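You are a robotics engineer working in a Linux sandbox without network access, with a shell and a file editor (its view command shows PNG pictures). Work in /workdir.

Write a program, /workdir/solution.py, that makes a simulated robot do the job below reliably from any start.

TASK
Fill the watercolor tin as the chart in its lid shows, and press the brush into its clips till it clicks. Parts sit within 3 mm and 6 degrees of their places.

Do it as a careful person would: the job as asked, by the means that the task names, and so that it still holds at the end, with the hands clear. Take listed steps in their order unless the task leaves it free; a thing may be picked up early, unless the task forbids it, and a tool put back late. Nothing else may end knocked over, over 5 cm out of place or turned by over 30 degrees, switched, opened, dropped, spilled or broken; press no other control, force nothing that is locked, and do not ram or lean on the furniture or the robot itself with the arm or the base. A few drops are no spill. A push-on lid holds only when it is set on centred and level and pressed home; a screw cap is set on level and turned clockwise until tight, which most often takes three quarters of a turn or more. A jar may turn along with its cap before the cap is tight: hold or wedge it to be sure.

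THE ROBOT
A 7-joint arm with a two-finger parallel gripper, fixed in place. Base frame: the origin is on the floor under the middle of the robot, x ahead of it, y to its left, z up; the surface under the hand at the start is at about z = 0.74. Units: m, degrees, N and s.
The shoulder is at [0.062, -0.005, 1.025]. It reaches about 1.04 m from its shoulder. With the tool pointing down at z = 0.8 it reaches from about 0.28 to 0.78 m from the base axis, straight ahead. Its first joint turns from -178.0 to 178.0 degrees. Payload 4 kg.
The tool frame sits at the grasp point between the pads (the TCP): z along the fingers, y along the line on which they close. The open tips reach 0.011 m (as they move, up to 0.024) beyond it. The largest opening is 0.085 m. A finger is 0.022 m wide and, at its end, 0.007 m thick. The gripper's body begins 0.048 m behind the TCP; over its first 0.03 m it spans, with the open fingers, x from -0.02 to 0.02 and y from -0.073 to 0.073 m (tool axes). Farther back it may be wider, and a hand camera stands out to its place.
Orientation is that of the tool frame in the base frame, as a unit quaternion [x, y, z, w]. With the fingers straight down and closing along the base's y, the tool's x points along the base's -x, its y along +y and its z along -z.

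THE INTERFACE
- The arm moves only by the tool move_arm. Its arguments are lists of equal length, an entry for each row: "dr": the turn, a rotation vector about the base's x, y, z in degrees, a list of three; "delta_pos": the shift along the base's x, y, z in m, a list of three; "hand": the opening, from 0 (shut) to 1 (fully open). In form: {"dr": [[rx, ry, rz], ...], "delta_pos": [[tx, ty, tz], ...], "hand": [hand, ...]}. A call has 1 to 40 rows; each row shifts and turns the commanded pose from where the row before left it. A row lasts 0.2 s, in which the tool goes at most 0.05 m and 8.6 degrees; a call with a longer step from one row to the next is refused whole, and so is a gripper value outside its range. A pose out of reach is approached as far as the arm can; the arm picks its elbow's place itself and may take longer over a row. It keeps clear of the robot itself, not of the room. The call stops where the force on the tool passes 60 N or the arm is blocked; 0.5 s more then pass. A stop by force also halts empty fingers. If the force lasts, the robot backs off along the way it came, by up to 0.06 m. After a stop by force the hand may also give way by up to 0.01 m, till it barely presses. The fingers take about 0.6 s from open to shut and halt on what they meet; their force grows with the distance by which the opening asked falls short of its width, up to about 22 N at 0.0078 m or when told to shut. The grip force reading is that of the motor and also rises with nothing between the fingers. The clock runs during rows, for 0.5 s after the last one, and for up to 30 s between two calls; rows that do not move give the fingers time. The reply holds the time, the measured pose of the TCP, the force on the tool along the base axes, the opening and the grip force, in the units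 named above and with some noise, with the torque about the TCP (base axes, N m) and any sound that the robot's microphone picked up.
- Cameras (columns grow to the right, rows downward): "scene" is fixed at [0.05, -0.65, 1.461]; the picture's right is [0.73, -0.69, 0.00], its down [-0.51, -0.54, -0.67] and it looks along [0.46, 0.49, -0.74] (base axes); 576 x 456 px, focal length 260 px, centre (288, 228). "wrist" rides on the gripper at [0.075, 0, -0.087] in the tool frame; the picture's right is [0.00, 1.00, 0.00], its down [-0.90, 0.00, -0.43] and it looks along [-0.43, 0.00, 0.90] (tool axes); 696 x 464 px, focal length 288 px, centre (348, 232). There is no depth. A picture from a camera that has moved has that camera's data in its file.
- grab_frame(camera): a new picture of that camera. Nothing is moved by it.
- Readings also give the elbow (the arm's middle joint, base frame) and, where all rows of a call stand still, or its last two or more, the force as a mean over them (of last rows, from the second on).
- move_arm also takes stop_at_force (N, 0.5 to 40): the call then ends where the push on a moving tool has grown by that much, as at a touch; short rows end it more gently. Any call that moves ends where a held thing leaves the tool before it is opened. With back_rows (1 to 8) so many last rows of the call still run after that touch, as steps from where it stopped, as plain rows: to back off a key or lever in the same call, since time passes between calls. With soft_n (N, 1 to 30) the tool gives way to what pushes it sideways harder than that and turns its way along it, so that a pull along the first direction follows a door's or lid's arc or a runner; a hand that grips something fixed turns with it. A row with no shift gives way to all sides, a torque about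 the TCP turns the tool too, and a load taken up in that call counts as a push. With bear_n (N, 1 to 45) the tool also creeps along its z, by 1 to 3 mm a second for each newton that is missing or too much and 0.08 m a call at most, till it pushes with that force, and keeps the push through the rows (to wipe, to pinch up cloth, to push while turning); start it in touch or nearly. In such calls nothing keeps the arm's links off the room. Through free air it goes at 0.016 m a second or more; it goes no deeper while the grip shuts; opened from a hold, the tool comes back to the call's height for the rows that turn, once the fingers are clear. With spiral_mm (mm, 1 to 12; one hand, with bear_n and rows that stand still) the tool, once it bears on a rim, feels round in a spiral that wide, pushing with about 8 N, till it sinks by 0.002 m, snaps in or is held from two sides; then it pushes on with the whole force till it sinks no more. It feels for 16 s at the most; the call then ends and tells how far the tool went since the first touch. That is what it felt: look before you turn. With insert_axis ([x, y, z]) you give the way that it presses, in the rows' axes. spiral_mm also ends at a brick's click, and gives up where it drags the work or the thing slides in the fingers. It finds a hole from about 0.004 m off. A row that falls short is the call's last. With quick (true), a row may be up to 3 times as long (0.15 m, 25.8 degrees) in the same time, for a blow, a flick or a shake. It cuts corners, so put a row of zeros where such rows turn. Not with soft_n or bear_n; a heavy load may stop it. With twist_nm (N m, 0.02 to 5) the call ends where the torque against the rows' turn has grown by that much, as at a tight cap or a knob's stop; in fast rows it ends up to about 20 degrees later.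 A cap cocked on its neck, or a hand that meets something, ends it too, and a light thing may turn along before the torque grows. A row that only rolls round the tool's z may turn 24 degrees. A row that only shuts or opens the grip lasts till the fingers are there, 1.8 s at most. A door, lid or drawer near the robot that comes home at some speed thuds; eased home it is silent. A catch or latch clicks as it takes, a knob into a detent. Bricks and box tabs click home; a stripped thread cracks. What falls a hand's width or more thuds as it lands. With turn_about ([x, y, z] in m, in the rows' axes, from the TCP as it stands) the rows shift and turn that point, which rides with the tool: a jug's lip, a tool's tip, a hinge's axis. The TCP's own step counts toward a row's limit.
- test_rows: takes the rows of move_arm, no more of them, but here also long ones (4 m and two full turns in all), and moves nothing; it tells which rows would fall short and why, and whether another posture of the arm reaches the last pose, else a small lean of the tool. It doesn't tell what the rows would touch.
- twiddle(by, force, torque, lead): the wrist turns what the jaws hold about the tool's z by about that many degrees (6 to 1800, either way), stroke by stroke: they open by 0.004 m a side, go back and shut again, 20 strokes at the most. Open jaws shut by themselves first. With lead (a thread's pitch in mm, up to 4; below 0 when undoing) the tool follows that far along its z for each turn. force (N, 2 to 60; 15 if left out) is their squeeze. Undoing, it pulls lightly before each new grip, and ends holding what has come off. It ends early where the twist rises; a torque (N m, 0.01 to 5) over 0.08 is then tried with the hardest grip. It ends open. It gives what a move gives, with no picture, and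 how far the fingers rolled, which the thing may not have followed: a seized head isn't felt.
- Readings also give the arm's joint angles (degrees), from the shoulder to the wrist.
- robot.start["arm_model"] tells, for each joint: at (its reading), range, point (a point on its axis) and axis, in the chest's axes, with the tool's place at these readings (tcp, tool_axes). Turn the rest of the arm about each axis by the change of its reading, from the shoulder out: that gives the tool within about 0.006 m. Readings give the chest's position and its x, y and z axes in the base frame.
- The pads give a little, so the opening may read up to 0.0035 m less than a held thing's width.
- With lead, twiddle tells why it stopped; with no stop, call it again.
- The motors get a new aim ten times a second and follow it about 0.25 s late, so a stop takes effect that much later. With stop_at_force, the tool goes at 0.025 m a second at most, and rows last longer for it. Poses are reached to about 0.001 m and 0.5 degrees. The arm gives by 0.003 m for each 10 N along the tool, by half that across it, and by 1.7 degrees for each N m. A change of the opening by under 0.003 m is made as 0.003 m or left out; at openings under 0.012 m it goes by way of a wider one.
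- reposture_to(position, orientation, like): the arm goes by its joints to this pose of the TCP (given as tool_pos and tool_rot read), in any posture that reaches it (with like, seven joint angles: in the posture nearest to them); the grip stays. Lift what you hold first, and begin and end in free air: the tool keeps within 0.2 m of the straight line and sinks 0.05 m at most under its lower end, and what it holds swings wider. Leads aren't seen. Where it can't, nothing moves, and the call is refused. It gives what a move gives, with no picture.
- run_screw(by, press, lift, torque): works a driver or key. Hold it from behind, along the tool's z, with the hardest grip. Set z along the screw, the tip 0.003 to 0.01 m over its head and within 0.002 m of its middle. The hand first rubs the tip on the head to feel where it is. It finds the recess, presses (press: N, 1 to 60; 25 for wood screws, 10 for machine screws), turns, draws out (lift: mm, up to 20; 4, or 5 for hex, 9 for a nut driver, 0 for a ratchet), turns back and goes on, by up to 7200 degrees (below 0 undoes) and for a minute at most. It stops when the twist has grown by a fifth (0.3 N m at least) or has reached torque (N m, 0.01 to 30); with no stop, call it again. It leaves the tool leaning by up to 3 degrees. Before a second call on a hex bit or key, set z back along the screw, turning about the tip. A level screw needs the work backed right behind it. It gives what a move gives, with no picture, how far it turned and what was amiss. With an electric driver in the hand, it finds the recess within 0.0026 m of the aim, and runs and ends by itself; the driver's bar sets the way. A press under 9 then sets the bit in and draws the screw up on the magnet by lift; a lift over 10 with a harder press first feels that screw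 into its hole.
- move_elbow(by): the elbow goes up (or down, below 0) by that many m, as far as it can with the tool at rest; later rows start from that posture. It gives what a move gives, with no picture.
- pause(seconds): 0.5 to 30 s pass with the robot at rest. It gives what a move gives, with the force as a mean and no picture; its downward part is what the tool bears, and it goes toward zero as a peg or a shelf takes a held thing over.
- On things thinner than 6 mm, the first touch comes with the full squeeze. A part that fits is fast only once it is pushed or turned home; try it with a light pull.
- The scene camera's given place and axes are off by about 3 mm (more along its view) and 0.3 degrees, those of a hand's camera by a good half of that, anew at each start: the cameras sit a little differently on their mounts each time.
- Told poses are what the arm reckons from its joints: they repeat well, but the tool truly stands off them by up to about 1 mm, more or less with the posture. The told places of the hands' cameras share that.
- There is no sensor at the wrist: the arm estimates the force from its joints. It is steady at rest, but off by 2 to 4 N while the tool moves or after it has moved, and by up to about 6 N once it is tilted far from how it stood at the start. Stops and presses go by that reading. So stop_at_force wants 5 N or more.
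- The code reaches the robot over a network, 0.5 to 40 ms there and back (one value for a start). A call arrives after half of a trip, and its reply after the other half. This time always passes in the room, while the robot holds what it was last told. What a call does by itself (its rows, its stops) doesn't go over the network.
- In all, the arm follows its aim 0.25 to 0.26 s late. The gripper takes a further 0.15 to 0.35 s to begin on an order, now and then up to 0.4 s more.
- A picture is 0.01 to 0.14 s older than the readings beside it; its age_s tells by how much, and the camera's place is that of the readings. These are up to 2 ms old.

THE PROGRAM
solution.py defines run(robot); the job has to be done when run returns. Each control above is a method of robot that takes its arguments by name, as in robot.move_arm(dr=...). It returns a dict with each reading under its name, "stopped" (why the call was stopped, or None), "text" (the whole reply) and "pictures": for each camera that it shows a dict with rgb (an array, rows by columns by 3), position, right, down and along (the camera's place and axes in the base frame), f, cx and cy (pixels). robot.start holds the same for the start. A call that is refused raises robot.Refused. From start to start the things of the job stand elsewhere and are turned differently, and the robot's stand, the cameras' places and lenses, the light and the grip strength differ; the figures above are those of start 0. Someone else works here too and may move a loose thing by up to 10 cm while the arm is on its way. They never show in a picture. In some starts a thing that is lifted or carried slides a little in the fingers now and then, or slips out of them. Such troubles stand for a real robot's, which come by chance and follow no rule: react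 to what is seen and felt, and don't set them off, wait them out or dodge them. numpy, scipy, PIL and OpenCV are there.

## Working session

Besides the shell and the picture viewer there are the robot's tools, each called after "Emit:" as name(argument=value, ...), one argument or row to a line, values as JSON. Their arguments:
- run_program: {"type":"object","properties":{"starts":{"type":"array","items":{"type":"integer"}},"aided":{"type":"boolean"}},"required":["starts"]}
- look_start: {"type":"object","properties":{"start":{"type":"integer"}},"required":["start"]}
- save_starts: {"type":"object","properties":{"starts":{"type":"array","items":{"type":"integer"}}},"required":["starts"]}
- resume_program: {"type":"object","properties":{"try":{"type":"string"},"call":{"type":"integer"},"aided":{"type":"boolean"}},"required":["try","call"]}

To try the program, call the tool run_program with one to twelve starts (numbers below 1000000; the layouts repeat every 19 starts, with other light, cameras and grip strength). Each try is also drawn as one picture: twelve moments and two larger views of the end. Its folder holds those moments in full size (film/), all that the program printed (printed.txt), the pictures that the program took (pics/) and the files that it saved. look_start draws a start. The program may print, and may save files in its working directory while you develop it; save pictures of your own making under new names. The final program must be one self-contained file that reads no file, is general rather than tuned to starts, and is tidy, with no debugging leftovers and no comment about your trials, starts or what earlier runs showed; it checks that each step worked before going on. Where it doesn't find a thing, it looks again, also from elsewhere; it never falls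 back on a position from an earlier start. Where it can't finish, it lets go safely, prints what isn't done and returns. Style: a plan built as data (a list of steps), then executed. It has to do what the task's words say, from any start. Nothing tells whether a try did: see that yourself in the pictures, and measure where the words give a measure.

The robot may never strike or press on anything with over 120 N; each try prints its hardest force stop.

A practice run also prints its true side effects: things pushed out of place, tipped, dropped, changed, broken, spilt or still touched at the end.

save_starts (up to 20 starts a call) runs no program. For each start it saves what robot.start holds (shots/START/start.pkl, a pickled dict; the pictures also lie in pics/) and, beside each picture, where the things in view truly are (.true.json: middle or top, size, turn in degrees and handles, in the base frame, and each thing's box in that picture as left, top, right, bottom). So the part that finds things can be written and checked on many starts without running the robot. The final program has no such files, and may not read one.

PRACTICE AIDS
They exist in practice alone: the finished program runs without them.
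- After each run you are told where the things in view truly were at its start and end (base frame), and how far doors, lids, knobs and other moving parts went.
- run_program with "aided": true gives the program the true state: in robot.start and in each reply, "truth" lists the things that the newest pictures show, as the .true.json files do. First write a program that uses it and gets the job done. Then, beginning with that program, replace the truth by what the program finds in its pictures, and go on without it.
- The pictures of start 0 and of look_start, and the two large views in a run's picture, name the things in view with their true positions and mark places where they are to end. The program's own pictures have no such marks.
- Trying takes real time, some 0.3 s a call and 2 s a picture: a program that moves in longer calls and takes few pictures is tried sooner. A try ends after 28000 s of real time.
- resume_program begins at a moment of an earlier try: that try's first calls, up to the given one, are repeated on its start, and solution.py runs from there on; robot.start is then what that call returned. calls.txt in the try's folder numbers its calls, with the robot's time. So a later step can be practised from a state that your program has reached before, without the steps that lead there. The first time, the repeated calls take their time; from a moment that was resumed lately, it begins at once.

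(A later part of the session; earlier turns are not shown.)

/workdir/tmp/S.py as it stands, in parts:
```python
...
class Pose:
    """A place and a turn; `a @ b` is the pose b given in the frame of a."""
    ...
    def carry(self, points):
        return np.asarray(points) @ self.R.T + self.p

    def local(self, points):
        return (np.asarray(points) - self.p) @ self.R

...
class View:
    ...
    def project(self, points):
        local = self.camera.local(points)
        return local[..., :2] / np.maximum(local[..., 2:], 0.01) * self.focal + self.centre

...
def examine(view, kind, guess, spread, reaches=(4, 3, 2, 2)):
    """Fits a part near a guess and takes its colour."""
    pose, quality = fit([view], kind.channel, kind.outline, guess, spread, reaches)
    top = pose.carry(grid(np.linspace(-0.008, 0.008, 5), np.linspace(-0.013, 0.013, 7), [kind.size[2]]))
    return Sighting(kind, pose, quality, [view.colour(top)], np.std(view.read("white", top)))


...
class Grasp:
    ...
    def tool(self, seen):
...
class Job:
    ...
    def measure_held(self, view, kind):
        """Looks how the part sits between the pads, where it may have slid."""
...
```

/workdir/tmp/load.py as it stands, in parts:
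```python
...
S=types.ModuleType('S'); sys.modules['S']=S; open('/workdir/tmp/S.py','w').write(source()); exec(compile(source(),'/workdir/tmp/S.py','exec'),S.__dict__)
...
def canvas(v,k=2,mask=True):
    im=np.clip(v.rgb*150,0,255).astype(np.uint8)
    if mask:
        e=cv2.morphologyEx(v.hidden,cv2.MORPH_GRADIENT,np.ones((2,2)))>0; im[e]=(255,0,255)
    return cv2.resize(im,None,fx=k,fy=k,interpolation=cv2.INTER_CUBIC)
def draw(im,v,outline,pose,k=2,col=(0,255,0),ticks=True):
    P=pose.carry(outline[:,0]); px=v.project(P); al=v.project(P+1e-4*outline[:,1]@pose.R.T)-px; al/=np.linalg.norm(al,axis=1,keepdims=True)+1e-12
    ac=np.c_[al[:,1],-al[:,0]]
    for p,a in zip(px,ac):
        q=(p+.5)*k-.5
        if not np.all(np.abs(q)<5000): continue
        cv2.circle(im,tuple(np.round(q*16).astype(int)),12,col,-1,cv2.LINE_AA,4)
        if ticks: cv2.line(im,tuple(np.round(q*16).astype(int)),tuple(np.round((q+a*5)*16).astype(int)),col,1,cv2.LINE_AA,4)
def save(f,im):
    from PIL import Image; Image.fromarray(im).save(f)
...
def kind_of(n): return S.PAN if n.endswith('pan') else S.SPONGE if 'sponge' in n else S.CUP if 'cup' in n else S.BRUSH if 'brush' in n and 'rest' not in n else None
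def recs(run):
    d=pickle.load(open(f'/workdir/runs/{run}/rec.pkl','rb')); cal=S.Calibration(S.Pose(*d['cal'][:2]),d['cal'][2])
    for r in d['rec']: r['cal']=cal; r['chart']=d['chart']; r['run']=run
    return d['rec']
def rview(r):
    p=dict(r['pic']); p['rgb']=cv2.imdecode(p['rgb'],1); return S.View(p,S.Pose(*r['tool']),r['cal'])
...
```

```bash
cd /workdir && grep -h -E "in_place" runs/010_start{19,21,22,24}/log.txt | awk '{$1="";$2="";$4=""; print}' | cut -c1-110 | grep -v "0.753\]" ; grep -h "in_place" runs/010_start*/log.txt | grep "0.753\]" | sed 's/.*in_place//; s/truth.*//; s/[][]/ /g' | awk '{print $2,$3,$4,$5,$6,$7,$9}' > tmp/ip.txt; python3 -c "
import numpy as np; a=np.loadtxt('tmp/ip.txt'); print(a.mean(0).round(2),a.std(0).round(2),a.min(0),a.max(0))"; awk '/== yellow lifting/{n++} n==4' runs/010_start21/log.txt | cut -c1-180 | tail -22
```

```text
  p56]  True [-1.5 -0.4 -0.3] [-0.7 -2.8 0.2] q 0.78 truth ([0.548, -0.148, 0.754], -88.0, 0)
  p59]  True [0.2 0.3 0.2] [0. 1.2 1.1] q 0.93 truth ([0.63, -0.144, 0.754], -137.0, 0)
  p63]  True [-0.6 -0.4 -0.6] [-0.1 1.1 0.2] q 0.67 truth ([0.582, -0.005, 0.757], -88.0, 0)
  p60]  False [-0.3 -0.6 -1. ] [-0.2 8.7 0.5] q 0.77 truth ([0.561, 0.069, 0.754], -87.0, 0)
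  p101]  True [-0. 0.2 -0.6] [-0.2 3.2 -0.2] q 0.69 truth ([0.564, 0.07, 0.757], -87.0, 10)
  p104]  True [0.1 0.2 0.4] [-0. -1.6 2. ] q 0.96 truth ([0.646, 0.074, 0.754], -52.0, 0)
  p107]  True [-0.2 -0.3 0.2] [1.1 0.2 0. ] q 0.65 truth ([0.596, 0.212, 0.757], -86.0, 13)
  p58]  True [0.3 0. 3.8] [-0. -0.8 -0.1] q 0.73 truth ([0.573, -0.078, 0.754], -82.0, 0)
  p61]  True [-0.2 0. 0.3] [0. 2.1 1.4] q 0.89 truth ([0.654, -0.066, 0.754], -129.0, 0)
  p64]  True [0. 0.4 1.1] [-0.2 -0.7 -0.3] q 0.67 truth ([0.593, 0.068, 0.757], -82.0, 14)
  p61]  False [0.5 0.4 0.1] [-0.2 -8.6 0.1] q 0.84 truth ([0.532, 0.182, 0.754], -87.0, 0)
  p80]  True [-0.9 0.2 -1.7] [ 0.5 0.1 -0.5] q 0.67 truth ([0.533, 0.183, 0.754], -86.0, 0)
  p85]  True [0.4 0. 1.1] [0. 1.1 0.5] q 0.88 truth ([0.451, 0.178, 0.754], 57.0, 0)
  p88]  True [-0. 0. 0.6] [ 0.9 -0.3 -0. ] q 0.67 truth ([0.5, 0.039, 0.757], 94.0, 13)
[-0.07  0.09  1.92  0.04 -0.27  0.06  0.97] [0.28 0.25 0.54 0.22 1.76 0.38 0.1 ] [-0.7  -0.5   0.5  -0.4  -2.7  -0.9   0.54] [0.8 0.5 2.9 0.7 3.4 1.2 1. ]
[424 t643 p99]     move_arm STOP stopped in row 1: the held thing left the tool; the commanded pose is now the measured one None [0.1, -2.3, -1.4] [0.4871, 0.0614, 0.7713]
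[427 t645 p100]   held change [-0.6 -0.  -2. ] [ 0.  -2.5  0. ] gap 0.0256 mid [562.   66.1 779.8] truth ([0.562, 0.068, 0.781], -87.0, 0)
[432 t651 p100]   lower 0.9 drift [ 0.3 -0.4] F 0.9
[435 t654 p101]   in_place True [-0.   0.2 -0.6] [-0.2  3.2 -0.2] q 0.69 truth ([0.564, 0.07, 0.757], -87.0, 10)
[435 t654 p101] == small mixing cup
[435 t654 p101]   grasp [315, 0, 0, 0, 0, 0.006] r 0.711 room 22.7 cpu 0.0
[437 t657 p102]   seen [774.4 -17.6 749.1] 0.4 q 0.79 truth ([0.774, -0.017, 0.749], -145.0, 0) mis False
[437 t657 p102]   grasp [0, 0, 0, 0, 0, 0.006] r 0.712 room 23.9 cpu 0.0
[440 t661 p102]   lower -0.7 drift [-0.3  0.4] F -1.4
[444 t667 p103]   held change [-1.9 -0.  -1.6] [0.  2.5 0. ] gap 0.0344 mid [643.8  71.3 780. ] truth ([0.644, 0.072, 0.78], -53.0, 0)
[447 t671 p103]   lower 0.2 drift [ 0.7 -0.6] F 0.1
[450 t674 p104]   in_place True [0.1 0.2 0.4] [-0.  -1.6  2. ] q 0.96 truth ([0.646, 0.074, 0.754], -52.0, 0)
[450 t674 p104] == watercolor brush
[450 t674 p104]   grasp [0, 0, 0, 0, 0, 0.006] r 0.673 room 158.3 cpu 0.0
[452 t679 p105]   seen [ 723.  -125.4  754.3] -89.3 q 0.78 truth ([0.723, -0.125, 0.754], -89.0, 12) mis False
[452 t679 p105]   grasp [0, 0, 0, 0, 0, 0.006] r 0.672 room 157.8 cpu 0.0
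[456 t684 p105]   lower -0.4 drift [ 0.1 -0.1] F -1.9
[460 t690 p106]   held change [-0.2  0.5  0.5] [-0.2  0.1 -0.1] gap 0.0096 mid [595.7 211.7 778.8] truth ([0.595, 0.212, 0.778], -87.0, 13)
[467 t698 p106]   lower 0.7 drift [ 0.1 -0.6] F -0.1
[472 t702 p106]     move_arm STOP None snap [-3.1, -2.4, 12.1] [0.5967, 0.2113, 0.7791]
[476 t705 p107]   in_place True [-0.2 -0.3  0.2] [1.1 0.2 0. ] q 0.65 truth ([0.596, 0.212, 0.757], -86.0, 13)
[477 t708 p107] END cpu 126.972557389
```

```bash
cd /workdir/tmp && cat > t16.py <<'E'
from load import *
import sys,os
class J(S.Job):
    def __init__(s): pass
runs=[os.path.basename(r) for a in sys.argv[2:] for r in sorted(glob.glob('/workdir/runs/'+a)) if os.path.exists(r+'/rec.pkl')]
E={}
for run in runs:
    try: R=recs(run)
    except TypeError: continue
    for r in R:
        if r['tag']!='held' or not r['truth'] or r['name'] not in r['truth']: continue
        k=kind_of(r['name']); t=r['truth'][r['name']]
        if sys.argv[1] not in ('all',k.name): continue
        v=rview(r); j=J(); a=S.Pose(*r['held']); j.held=a
        try: j.measure_held(v,k)
        except S.Setback as e: print(run,r['n'],e); continue
        mid=(0,0,k.size[2]/2); T=v.tool.local(t['centre'])
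        e0=(a.carry(mid)-T)*1000; e1=(j.held.carry(mid)-T)*1000
        ch=S.Rotation.from_matrix(j.held.R@a.R.T).as_euler('ZYX',degrees=True)
        q=S.examine(v,k,v.tool@j.held,(.1,.1,.1,.1,.1,.1),(2,)).quality
        if np.abs(e0).max()<20: E.setdefault(k.name,[]).append(np.r_[e0,e1,ch[1],q])
        if k is not S.PAN or np.abs(e0).max()>1.8 or np.abs(e1).max()>1.8: print(run,r['n'],r['name'][:12],'before',np.round(e0,1),'after',np.round(e1,1),'rot',np.round(ch,1),'q',round(q,2),'tilt',t['tilt'],round((v.tool@j.held).tilt),'gap',r['gap'])
for k,e in E.items():
    e=np.array(e); print(k,len(e),'mean',e.mean(0).round(2),'std',e.std(0).round(2),'minq',e[:,-1].min())
E
python3 t16.py all '009*' '010*'; sed -n '/^27[6-9] /p' ../runs/010_start23/moves.txt
```

```text
009_start0 23 orange water before [-0.5  0.4 -2.1] after [-0.1  0.4 -1.3] rot [ 0. -1. -0.] q 1.0 tilt 0 1 gap 0.038
009_start0 55 yellow lifti before [-1.   0.2 -0.8] after [-1.2  0.3  0.3] rot [-0.1  1.3  0. ] q 0.37 tilt 0 1 gap 0.0261
009_start0 58 small mixing before [-0.4 -0.3  0. ] after [-0.7 -0.3  0.1] rot [-0.  -1.5 -0. ] q 0.74 tilt 0 2 gap 0.036
009_start0 61 watercolor b before [-3.  -0.  -0.4] after [ 0.2 -0.1 -0.8] rot [ 0.3 -1.2 -0.1] q 0.65 tilt 1 1 gap 0.0099
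009_start0 64 watercolor b before [-4.3 -0.   3. ] after [ 0.8 -0.1  4. ] rot [-0.1  5.3 -0. ] q 0.72 tilt 15 6 gap 0.0096
009_start0 67 watercolor b before [-4.6  0.   2.8] after [ 0.3 -0.1  4.1] rot [-0.2  4.8 -0. ] q 0.68 tilt 45 5 gap 0.0096
009_start0 70 watercolor b before [-4.4 -0.   3.6] after [ 0.3 -0.   4.9] rot [ 0.   4.8 -0. ] q 0.68 tilt 46 5 gap 0.0096
009_start0 73 watercolor b before [-4.4 -0.5  3.9] after [ 0.1 -0.6  5. ] rot [-0.3  4.9 -0. ] q 0.72 tilt 44 5 gap 0.0096
009_start0 76 watercolor b before [-4.3  0.3  3.6] after [0.4 0.3 4.9] rot [0.1 4.9 0. ] q 0.68 tilt 44 5 gap 0.0096
010_start19 21 orange water before [ 1.4 -0.4 -3.8] after [ 1.  -0.4 -2.1] rot [-0.1 -0.5  0. ] q 0.89 tilt 0 1 gap 0.0259
010_start19 26 red watercol before [-0.7  0.2 -4. ] after [-0.4  0.2 -1.2] rot [-0.  -0.3  0. ] q 1.0 tilt 1 0 gap 0.0382
010_start19 29 pink waterco before [ 1.  -0.2 -2.6] after [ 0.5 -0.2 -1.4] rot [-0.1 -1.9  0. ] q 1.0 tilt 0 2 gap 0.0382
010_start19 37 blue waterco before [ 0.1 -0.6 -2. ] after [-0.2 -0.6 -1.1] rot [-0.2 -1.7  0. ] q 0.94 tilt 0 2 gap 0.0382
010_start19 43 green waterc before [ 0.8  0.1 -4. ] after [ 0.6  0.1 -1. ] rot [-0.   0.8  0. ] q 1.0 tilt 2 1 gap 0.0382
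010_start19 55 yellow lifti before [ 1.2  0.1 -0. ] after [-0.5  0.1  0.7] rot [-0.   1.5 -0. ] q 0.43 tilt 1 2 gap 0.0256
010_start19 58 small mixing before [ 0.2  0.6 -0.3] after [ 0.2  0.6 -0.3] rot [ 0.  -1.9  0. ] q 0.78 tilt 0 2 gap 0.036
010_start19 62 watercolor b before [ 0.5  0.1 -0.1] after [1.1 0.1 4.7] rot [0.  7.4 0. ] q 0.73 tilt 1 7 gap 0.0101
010_start21 34 purple water before [-0.1  0.1 -2. ] after [-0.2  0.1 -1.3] rot [-0.1 -1.   0. ] q 1.0 tilt 0 1 gap 0.038
010_start21 57 yellow lifti before [-0.1  0.2 -1.5] after [ 0.6  0.1 -0.7] rot [ 0.1 -2.5 -0.1] q 0.48 tilt 3 3 gap 0.0256
010_start21 59 yellow lifti before [-1.1 -0.1  0.1] after [-1.9  0.   1.7] rot [-0.2  2.4  0.1] q 0.37 tilt 0 2 gap 0.0248
010_start21 97 yellow lifti before [-7.   0.2  8.6] after [-9.8  0.3 15.2] rot [-0.1  2.3  0.1] q 0.53 tilt 21 3 gap 0.0296
010_start21 100 yellow lifti before [-0.9 -0.1 -0.8] after [-1.9 -0.1  1.2] rot [-0.   2.5  0. ] q 0.38 tilt 0 3 gap 0.0256
010_start21 103 small mixing before [ 0.9 -0.3 -1.6] after [-0.6 -0.2  0. ] rot [-0.  -2.5  0. ] q 0.74 tilt 0 2 gap 0.0344
010_start21 106 watercolor b before [ 0.5 -0.2 -0.3] after [ 0.3 -0.7 -0.8] rot [ 0.2 -0.1 -0.1] q 0.68 tilt 13 0 gap 0.0096
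010_start22 15 white waterc before [ 0.1  0.2 -2. ] after [-1.1  0.2  0.6] rot [ 0.1 -0.4  0. ] q 0.66 tilt 0 0 gap 0.0381
010_start22 18 yellow water before [ 0.4  0.1 -1.8] after [-0.5  0.1 -1. ] rot [ 0.  -0.5 -0. ] q 0.88 tilt 0 1 gap 0.0381
010_start22 21 orange water before [ 0.4  0.  -3.8] after [ 0.  -0.  -0.5] rot [ 0.  -0.4  0. ] q 1.0 tilt 1 0 gap 0.0381
010_start22 57 yellow lifti before [-1.2 -0.1  0.4] after [-1.6 -0.1  0.7] rot [0.1 1.6 0. ] q 0.42 tilt 0 2 gap 0.0255
010_start22 60 small mixing before [ 0.  -0.3  0.4] after [-1.2 -0.2  1.2] rot [ 0.  -2.5  0. ] q 0.71 tilt 0 2 gap 0.0356
010_start22 63 watercolor b before [-0.5 -0.4 -1.3] after [-0.5  0.  -1.1] rot [-0.3 -0.3  0.1] q 0.62 tilt 14 1 gap 0.0095
010_start23 19 white waterc before [ 0.9  0.5 -1.9] after [ 2.3  0.5 -0.9] rot [ 0.1  4.7 -0.1] q 0.81 tilt 0 4 gap 0.026
010_start23 44 teal waterco before [ 1.4 -0.7 -1.4] after [ 2.  -0.6 -1.4] rot [ 1.6  1.7 -0.9] q 0.93 tilt 5 2 gap 0.0389
010_start23 46 teal waterco before [ 0.2  0.1 -1.8] after [-0.3  0.1 -1.1] rot [ 0.1 -1.6 -0. ] q 1.0 tilt 0 2 gap 0.0381
010_start23 53 brown waterc before [-0.5  0.1 -2.8] after [-0.5  0.1 -0.7] rot [-0.1 -1.5  0. ] q 1.0 tilt 0 2 gap 0.0381
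010_start23 56 grey waterco before [240.9  59.3 -33.2] after [240.9  59.3 -33.2] rot [0. 0. 0.] q 0.12 tilt 0 0 gap 0.0
010_start23 62 yellow lifti before [-0.5  0.2 -1.8] after [-1.1  0.4 -0.5] rot [0.3 0.9 0. ] q 0.54 tilt 0 1 gap 0.0255
010_start23 64 yellow lifti before [-1.1  0.3 -0.6] after [-2.6  0.3  0.9] rot [0. 4. 0.] q 0.35 tilt 0 4 gap 0.0235
010_start23 93 yellow lifti before [ 9.2 -0.3  9.4] after [ 9.2 -0.3  9.4] rot [0. 0. 0.] q 0.0 tilt 28 0 gap 0.0319
010_start23 95 yellow lifti before [-1.1  0.4 -1.4] after [-2.5  0.4  3. ] rot [ -0.  -15.3  -0. ] q 0.5 tilt 0 15 gap 0.0255
010_start23 120 small mixing before [-0.5 -0.3  0.1] after [-1.  -0.3  0.3] rot [-0.  -2.1 -0. ] q 0.78 tilt 0 2 gap 0.0356
010_start23 124 watercolor b before [ 0.   0.6 -0.5] after [-3.4  0.5  3.7] rot [ 0.  -1.5 -0. ] q 0.75 tilt 12 2 gap 0.0095
010_start23 127 watercolor b before [-3.8  0.1  3.8] after [-5.7 -0.   5.5] rot [ 0.1 -1.9 -0. ] q 0.77 tilt 16 2 gap 0.0095
010_start23 130 watercolor b before [-3.   0.5  3.8] after [-5.1  0.3  5.1] rot [ 0.1 -2.3 -0. ] q 0.75 tilt 19 3 gap 0.0095
010_start23 133 watercolor b before [-4.  -0.2  4.1] after [-5.7 -0.3  5.8] rot [ 0.  -2.2 -0. ] q 0.75 tilt 16 2 gap 0.0095
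010_start23 136 watercolor b before [-3.3  0.3  3.6] after [-5.3  0.2  5.4] rot [ 0.1 -2.4 -0. ] q 0.77 tilt 15 2 gap 0.0095
010_start23 139 watercolor b before [-3.9  0.6  3.7] after [-6.1  0.6  5.5] rot [ 0.2 -2.4 -0. ] q 0.77 tilt 19 3 gap 0.0095
010_start24 34 purple water before [ 0.5  0.2 -1.8] after [ 0.1  0.2 -1. ] rot [ 0.  -0.8 -0. ] q 1.0 tilt 1 0 gap 0.0381
010_start24 39 blue waterco before [-0.4  0.5 -4.4] after [-0.   0.5 -1. ] rot [0. 1. 0.] q 1.0 tilt 2 1 gap 0.0381
010_start24 43 teal waterco before [ 1.2  0.  -3.3] after [ 0.5  0.  -0.7] rot [ 0.1 -2.4 -0.1] q 1.0 tilt 1 2 gap 0.0381
010_start24 52 grey waterco before [ 0.1  0.2 -2.6] after [-0.3  0.1 -1.2] rot [ 0.2 -2.4 -0.1] q 0.86 tilt 0 3 gap 0.0381
010_start24 54 grey waterco before [-0.2 -0.1 -3.2] after [-0.3 -0.1 -0.6] rot [ 0.1 -1.1 -0. ] q 1.0 tilt 0 1 gap 0.0381
010_start24 57 black waterc before [ 0.1  0.2 -3.3] after [-0.   0.2 -0.9] rot [-0.  -0.4 -0. ] q 0.94 tilt 0 1 gap 0.0381
010_start24 60 yellow lifti before [-1.  -0.4 -3.1] after [-0.4 -0.3 -0.7] rot [-0.1  9.2  0.1] q 0.4 tilt 0 9 gap 0.0256
010_start24 76 yellow lifti before [-18.7  -0.1  11.7] after [-14.1  -0.4  12.4] rot [ 0.2 -1.5 -0.1] q 0.45 tilt 6 2 gap 0.0317
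010_start24 79 yellow lifti before [-1.2 -0.1 -0.7] after [-1.3 -0.1  0.2] rot [ 0.1  1.7 -0. ] q 0.38 tilt 0 2 gap 0.0256
010_start24 84 small mixing before [ 0.7 -0.5  0. ] after [-0.4 -0.5  0.9] rot [ 0. -3.  0.] q 0.64 tilt 0 3 gap 0.0339
010_start24 87 watercolor b before [ 0.2 -0.3 -0.8] after [ 0.  -0.7 -0.9] rot [ 0.3 -0.5 -0.1] q 0.67 tilt 14 0 gap 0.0096
pan 86 mean [ 0.19  0.05 -1.4  -0.08  0.04 -0.81 -0.99  0.95] std [0.52 0.36 0.95 0.55 0.36 0.42 1.25 0.08] minq 0.6625
sponge 14 mean [-1.75  0.03  1.39 -2.08  0.05  3.14  0.59  0.4 ] std [5.68 0.24 4.57 4.97 0.24 5.03 5.11 0.13] minq 0.0
cup 6 mean [ 0.16 -0.19 -0.24 -0.64 -0.17  0.36 -2.26  0.73] std [0.52 0.35 0.65 0.46 0.35 0.52 0.47 0.05] minq 0.6375
brush 16 mean [-2.64  0.05  2.04 -1.77 -0.03  3.44  1.08  0.71] std [1.95 0.32 2.04 2.73 0.37 2.56 3.43 0.04] minq 0.6166666666666667
276 381.2 7 [0.5713, -0.0413, 0.7702] [-21.6, 50.5, -28.6, 91.3, 30.8, 46.2, 58.3] 0.0501 0.1 [-2.2, -0.3, 0.6]
277 382.8 1 [0.5713, -0.0413, 0.7703] [-21.6, 50.5, -28.6, 91.3, 30.8, 46.2, 58.3] 0.0 23.9 [-2.2, -0.2, 0.6]
278 383.9 3 [0.5717, -0.0418, 0.802] [-22.5, 47.6, -30.2, 90.3, 29.0, 50.1, 59.7] 0.0 24.2 [-0.6, -1.2, 0.2]
279 387.1 13 [0.5689, 0.2235, 0.8015] [6.6, 52.4, -31.9, 80.1, 30.1, 56.1, 46.0] 0.0 24.1 [-1.2, -1.4, 0.0]
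```

```bash
cd /workdir/tmp && cat > t17.py <<'E'
from load import *
import sys
class J(S.Job):
    def __init__(s): pass
ims=[]
for run,n in [('010_start23',124),('010_start19',62),('010_start22',63),('010_start21',106)]:
    r=[r for r in recs(run) if r['n']==n and r['tag']=='held'][0]; k=kind_of(r['name'])
    v=rview(r); j=J(); a=S.Pose(*r['held']); j.held=a; j.measure_held(v,k)
    im=canvas(v,2,False)
    for P,c in ((v.tool@a,(0,255,0)),(v.tool@j.held,(0,0,255))): draw(im,v,k.outline(v,P),P,2,c,ticks=False)
    ims.append(im[:,696-150:696+150])
save('o.png',np.hstack(ims))
E
python3 t17.py
```

```text
(no output)
```

View /workdir/tmp/o.png

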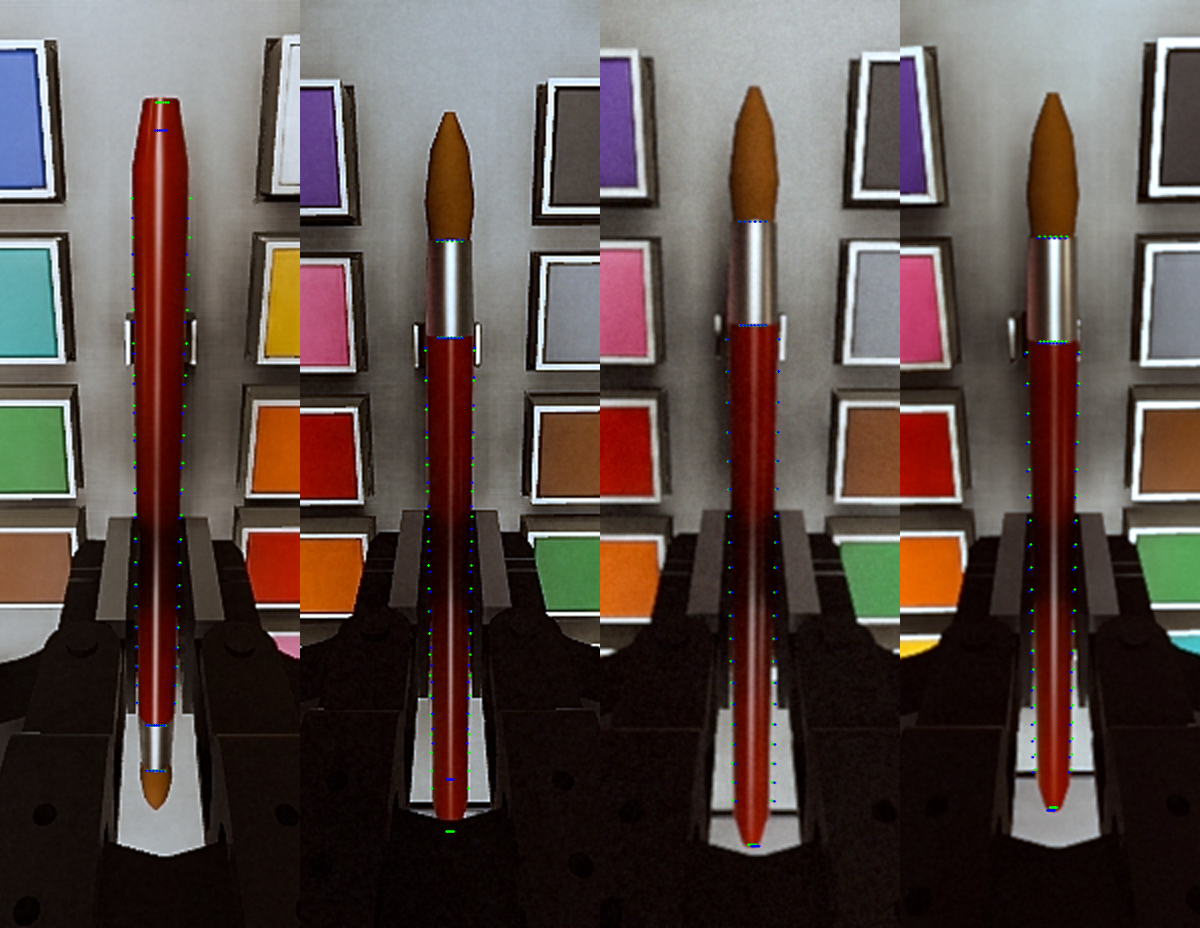

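```bash
cd /workdir/tmp && cat > t18.py <<'E'
from load import *
rows=[[],[],[]]
for run,n in [('010_start21',100),('010_start23',64),('010_start24',60),('010_start19',55)]:
    r=[r for r in recs(run) if r['n']==n and r['tag']=='held'][0]; k=kind_of(r['name'])
    v=rview(r); a=v.tool@S.Pose(*r['held'])
    im=canvas(v,2,False); x,y=(v.project(a.carry((0,0,.009)))*2).astype(int); rows[0].append(im[y-150:y+150,x-150:x+150])
for i,L in ((1,[('010_start21',101),('010_start23',96),('010_start24',61),('010_start21',60)]),(2,[('010_start21',104),('010_start23',57),('010_start24',85),('010_start23',22)])):
  for run,n in L:
    r=[r for r in recs(run) if r['n']==n and r['tag']=='check'][0]; k=kind_of(r['name']); v=rview(r)
    a=v.tool.carry((0,0,.085)); im=canvas(v,3,False); x,y=(v.project(a)*3).astype(int); rows[i].append(im[y-150:y+150,x-150:x+150])
save('o.png',np.vstack([np.hstack(r) for r in rows]))
E
python3 t18.py; grep -h -A3 -B1 " 0.025[0-9] " ../runs/010_start21/moves.txt | tail -12 | cut -c1-150;  sed -n '/^40[0-4] /p' ../runs/010_start24/moves.txt
```

```text
--
424 642.6 1 [0.4871, 0.0614, 0.7713] [-2.7, 41.0, -15.7, 108.5, 18.9, 33.1, 61.2] 0.026 2.3 [0.1, -2.3, -1.4]
425 643.8 3 [0.4869, 0.0611, 0.8042] [-4.1, 37.3, -17.7, 107.4, 17.4, 37.9, 62.5] 0.0256 2.3 [1.4, -0.6, -1.3]
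426 645.3 5 [0.5619, 0.0674, 0.8034] [-4.5, 44.5, -19.6, 91.9, 18.7, 46.8, 70.0] 0.0256 1.9 [0.4, -1.5, -1.3]
428 646.3 2 [0.5642, 0.0716, 0.806] [-1.3, 44.3, -17.9, 91.3, 20.5, 47.9, 67.8] 0.0256 1.9 [0.0, -1.9, -1.0]
429 647.3 2 [0.5642, 0.0717, 0.8064] [-1.3, 44.2, -17.9, 91.3, 20.5, 47.9, 67.8] 0.0256 2.1 [0.1, -1.9, -0.8]
430 648.2 2 [0.5632, 0.0706, 0.8065] [-1.4, 44.1, -17.9, 91.5, 20.5, 47.8, 67.9] 0.0256 2.0 [0.6, -2.0, -1.0]
431 649.1 2 [0.5641, 0.0715, 0.8064] [-1.3, 44.2, -17.9, 91.3, 20.5, 47.9, 67.9] 0.0256 2.0 [0.4, -1.5, -0.8]
432 651.3 8 [0.5641, 0.0711, 0.7792] [-0.7, 46.8, -16.8, 92.2, 21.4, 44.5, 66.5] 0.0256 2.5 [1.2, -2.6, 0.9]
433 652.4 1 [0.5638, 0.0711, 0.7782] [-0.6, 46.9, -16.8, 92.2, 21.5, 44.4, 66.4] 0.0376 0.0 [-0.2, -2.4, -0.9]
434 653.8 4 [0.5636, 0.0714, 0.8485] [-2.2, 40.5, -19.4, 89.3, 18.9, 53.5, 68.8] 0.0376 0.0 [-0.2, -0.2, 0.7]
436 657.0 13 [0.7734, -0.0177, 0.8412] [-1.3, 71.3, 1.5, 20.3, -1.4, 88.2, 1.5] 0.0564 0.0 [0.3, -0.3, -0.5]
400 594.7 2 [0.4924, -0.2194, 0.7962] [-33.0, 41.7, -9.5, 97.4, 9.8, 41.5, -13.0] 0.0483 0.0 [2.0, -2.0, 2.1]
401 596.6 7 [0.4919, -0.2187, 0.7705] [-32.5, 44.3, -8.7, 98.2, 10.3, 38.1, -13.4] 0.0483 0.0 [-0.2, -1.4, 0.9]
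402 597.9 1 [0.4917, -0.2196, 0.7705] [-32.5, 44.3, -8.6, 98.2, 10.1, 38.1, -13.6] 0.0344 20.7 [0.2, -1.3, 1.1]
403 599.2 3 [0.4922, -0.2192, 0.8037] [-32.7, 41.1, -9.2, 96.7, 9.2, 43.1, -13.1] 0.0317 0.0 [0.6, -0.4, 0.9]
404 601.4 9 [0.4924, -0.2185, 0.7813] [-32.3, 43.4, -8.6, 97.5, 9.5, 40.1, -13.3] 0.0317 0.1 [-1.8, -0.8, 1.9]
```

View /workdir/tmp/o.png

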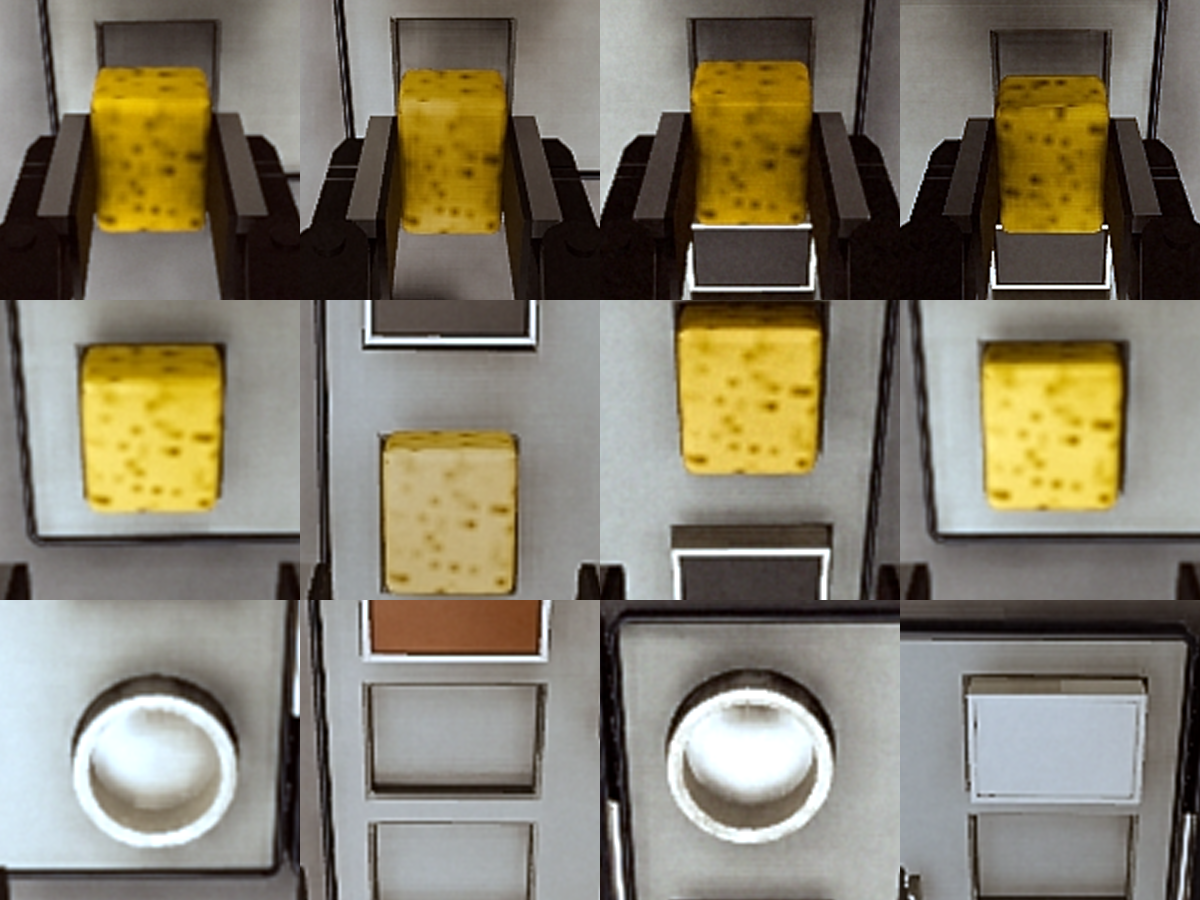

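```bash
cd /workdir && python3 - <<'E'
import pickle,glob,numpy as np
for s in range(39):
    try: o=pickle.load(open(f'shots/{s}/start.pkl','rb'))
    except Exception as e: continue
    print(s,o['joint angles'],o['tool_pos'],o['tool_rot'],o['finger_gap'])
print([ (j['range']) for j in o['arm_model']['joints']] if 'joints' in o['arm_model'] else o['arm_model'])
E
python3 - <<'E'
import re,glob,numpy as np
for f in sorted(glob.glob('/workdir/runs/010*/moves.txt')):
    J=np.array([eval(re.findall(r'\[.*?\]',l)[1]) for l in open(f)]); print(f[-17:-10],J.min(0),J.max(0))
E
```

```text
0 [18.2, 17.5, -23.1, 98.6, 7.4, 65.4, 136.5] [0.3829, 0.2351, 0.9875] [0.0, 1.0, 0.0, 0.0] 0.0851
1 [18.6, 27.3, -21.4, 74.3, 9.8, 79.9, 140.5] [0.4791, 0.2579, 1.0371] [0.0, 1.0, 0.001, 0.002] 0.0852
2 [63.4, 20.4, 0.4, 78.6, -0.2, 80.9, 117.1] [0.2652, 0.4091, 1.0604] [-0.001, 1.0, 0.001, 0.0] 0.0851
3 [127.6, -47.5, 81.0, 90.9, 47.2, 95.9, 135.7] [0.476, -0.0144, 1.0418] [0.0, 1.0, 0.0, 0.001] 0.0851
4 [6.5, 28.6, -32.2, 80.2, 15.3, 75.5, 140.7] [0.4897, 0.2144, 1.0094] [0.0, 1.0, 0.0, 0.0] 0.0853
5 [-7.7, 26.7, 35.1, 71.4, -14.9, 86.4, -139.3] [0.4914, -0.2323, 1.0676] [0.0, 1.0, -0.001, -0.001] 0.0852
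6 [-29.8, 24.7, -64.6, 89.1, 22.5, 80.5, 143.4] [0.4491, 0.0975, 1.0501] [0.001, 1.0, 0.0, 0.0] 0.0852
7 [48.2, 25.3, -0.8, 82.7, 0.3, 72.0, 131.0] [0.3748, 0.3603, 0.9989] [0.0, 1.0, 0.0, 0.0] 0.0852
8 [-2.5, 12.5, 20.4, 85.8, -4.3, 82.5, -156.9] [0.4422, -0.1261, 1.0842] [0.0, 1.0, 0.0, 0.0] 0.0853
9 [45.7, 11.0, -5.9, 95.7, 1.2, 73.4, 128.2] [0.2999, 0.2938, 1.0385] [0.0, 1.0, -0.001, -0.001] 0.0851
10 [-54.7, 16.4, 0.5, 88.6, -0.2, 75.0, -124.8] [0.3034, -0.3458, 1.0377] [0.001, 1.0, 0.0, 0.001] 0.0853
11 [-13.8, 28.2, 27.5, 81.4, -13.2, 73.6, -137.8] [0.4819, -0.2516, 0.9946] [0.001, 1.0, 0.0, 0.001] 0.0852
12 [10.2, 18.1, 35.9, 83.8, -10.5, 81.5, -154.1] [0.4755, -0.113, 1.0659] [0.0, 1.0, -0.001, -0.001] 0.0851
13 [1.9, 29.1, 40.1, 81.0, -18.8, 76.6, -141.2] [0.5103, -0.1869, 1.0064] [0.001, 1.0, 0.0, 0.0] 0.0853
14 [26.6, 25.0, -16.4, 80.9, 7.1, 75.1, 136.6] [0.4368, 0.2874, 1.0171] [0.0, 1.0, 0.0, 0.0] 0.0851
15 [6.3, 22.6, 31.2, 78.2, -11.6, 82.3, -155.6] [0.5109, -0.1112, 1.0593] [0.001, 1.0, 0.0, 0.0] 0.0852
16 [-34.2, 24.3, -64.5, 88.7, 22.1, 81.0, 148.2] [0.455, 0.067, 1.0542] [0.0, 1.0, 0.0, 0.0] 0.0851
17 [-20.4, 26.2, 27.5, 68.4, -11.8, 88.0, -134.1] [0.4583, -0.293, 1.0798] [0.0, 1.0, -0.001, 0.001] 0.0853
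18 [52.2, 15.4, -1.7, 83.4, 0.5, 81.2, 125.9] [0.3101, 0.3399, 1.0729] [0.001, 1.0, 0.0, 0.0] 0.0852
19 [-10.7, 16.5, -46.4, 95.0, 12.4, 73.8, 142.0] [0.4058, 0.1623, 1.0336] [0.0, 1.0, 0.0, 0.0] 0.0853
20 [127.7, -48.6, 76.3, 92.5, 47.6, 98.4, 131.3] [0.4601, -0.004, 1.0497] [-0.001, 1.0, 0.0, 0.002] 0.0853
21 [-27.6, 24.4, -64.6, 88.0, 22.2, 81.6, 141.7] [0.4461, 0.1111, 1.0572] [0.0, 1.0, 0.0, 0.0] 0.0853
22 [-25.2, 36.3, -53.7, 81.5, 29.3, 76.9, 150.2] [0.5415, 0.0462, 0.9893] [0.0, 1.0, 0.0, 0.0] 0.0851
23 [-19.6, 23.5, -60.8, 88.6, 20.7, 80.1, 137.1] [0.4338, 0.1526, 1.0517] [0.0, 1.0, 0.0, 0.0] 0.0851
24 [-30.6, 24.5, -67.3, 84.8, 22.6, 85.6, 143.5] [0.4492, 0.0974, 1.0787] [0.0, 1.0, 0.0, 0.0] 0.0851
25 [-36.8, 15.7, 9.0, 86.7, -2.5, 77.8, -134.0] [0.3668, -0.2893, 1.0532] [0.0, 1.0, 0.0, 0.0] 0.0851
26 [-7.9, 34.4, -47.2, 80.9, 25.4, 75.6, 139.3] [0.5184, 0.1633, 0.9898] [0.001, 1.0, -0.001, 0.0] 0.0852
27 [-47.6, 40.5, -93.4, 85.9, 40.6, 95.3, 137.7] [0.4601, 0.0079, 1.0725] [0.0, 1.0, 0.0, 0.0] 0.0851
28 [39.1, 15.3, -5.4, 89.1, 1.5, 75.6, 135.4] [0.3616, 0.2842, 1.0432] [0.0, 1.0, 0.0, 0.0] 0.0852
29 [-54.9, 17.7, 0.5, 92.2, -0.2, 69.9, -124.6] [0.3027, -0.3479, 1.0089] [0.001, 1.0, -0.001, 0.001] 0.0852
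30 [11.6, 30.0, 44.6, 85.0, -21.3, 73.8, -144.8] [0.5203, -0.1327, 0.9875] [-0.001, 1.0, -0.001, -0.001] 0.0853
31 [-35.7, 28.3, 14.7, 79.7, -7.2, 72.9, -129.3] [0.4149, -0.3506, 0.9915] [0.0, 1.0, 0.0, 0.0] 0.0853
32 [22.0, 29.5, 44.3, 82.1, -20.7, 76.6, -156.7] [0.542, -0.0428, 1.0048] [0.0, 1.0, 0.0, 0.001] 0.0851
33 [16.3, 28.9, 44.6, 79.7, -20.2, 79.4, -151.7] [0.5362, -0.0898, 1.0217] [0.0, 1.0, 0.0, 0.001] 0.0851
34 [-11.9, 28.3, 29.1, 81.3, -13.9, 73.9, -138.1] [0.4857, -0.245, 0.9962] [0.0, 1.0, 0.0, 0.0] 0.0852
35 [-33.8, 23.6, -69.4, 87.7, 22.2, 84.0, 143.8] [0.4388, 0.0913, 1.0731] [0.0, 1.0, 0.0, 0.001] 0.0851
36 [-38.5, 15.0, 6.6, 89.3, -1.8, 75.9, -134.7] [0.3615, -0.2838, 1.0442] [0.0, 1.0, 0.001, 0.0] 0.0851
37 [-29.4, 26.2, 17.6, 72.1, -7.7, 82.8, -133.8] [0.4405, -0.3181, 1.0523] [0.001, 1.0, -0.001, 0.0] 0.0852
38 [-1.8, 17.5, -36.2, 90.2, 10.5, 75.8, 144.3] [0.4264, 0.1726, 1.0418] [0.0, 1.0, 0.0, 0.0] 0.0851
{'at': [-1.84, 17.46, -36.2, 90.23, 10.53, 75.76, 144.29], 'range': [[-175.0, 175.0], [-126.0, 126.0], [-175.0, 175.0], [2.0, 145.0], [-175.0, 175.0], [-117.0, 117.0], [-175.0, 175.0]], 'point': [[0.06, 0.0, -0.1284], [0.0598, -0.0054, 0.0], [0.1227, -0.0138, 0.2007], [0.1823, -0.0106, 0.4025], [0.343, 0.1126, 0.3524], [0.4263, 0.1726, 0.3264], [0.4262, 0.1728, 0.1589]], 'axis': [[0.0, 0.0, 1.0], [0.0322, 0.9995, 0.0], [-0.2998, 0.0097, -0.954], [-0.5371, 0.8247, 0.1772], [-0.7872, -0.5655, 0.2459], [-0.5834, 0.8122, 0.0], [-0.0001, -0.0001, 1.0]], 'slides': [False, False, False, False, False, False, False], 'tcp': [0.4262, 0.1728, 0.0169], 'tool_axes': [[-1.0, 0.0002, -0.0001], [0.0002, 1.0, 0.0001], [0.0001, 0.0001, -1.0]]}
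start19 [ -51.    12.5  -46.4   26.8  -19.3    4.5 -127.5] [ 44.1  73.4  22.7 120.4  38.7  79.1 142. ]
start20 [ 96.7 -53.8  76.3  92.5  11.7  36.7 -63.9] [175.5 -15.3 144.5 108.6  85.9  98.4 131.3]
start21 [-51.1  12.8 -64.6  19.3 -20.6 -37.1 -94.5] [ 51.8  83.   22.9 129.5  41.4  88.9 141.7]
start22 [-51.1  12.8 -53.7  19.3  -8.2   4.2 -91.4] [ 43.7  75.3  14.7 119.2  42.3  86.2 150.2]
start23 [-57.9  12.6 -60.8  23.8 -14.5 -71.4 -99.7] [ 91.3  86.2  46.7 142.9  40.   88.5 137.1]
start24 [ -51.    11.5  -67.3   20.3  -10.9    4.6 -121.4] [ 43.3  75.5  20.9 131.3  48.1  88.6 143.5]
```

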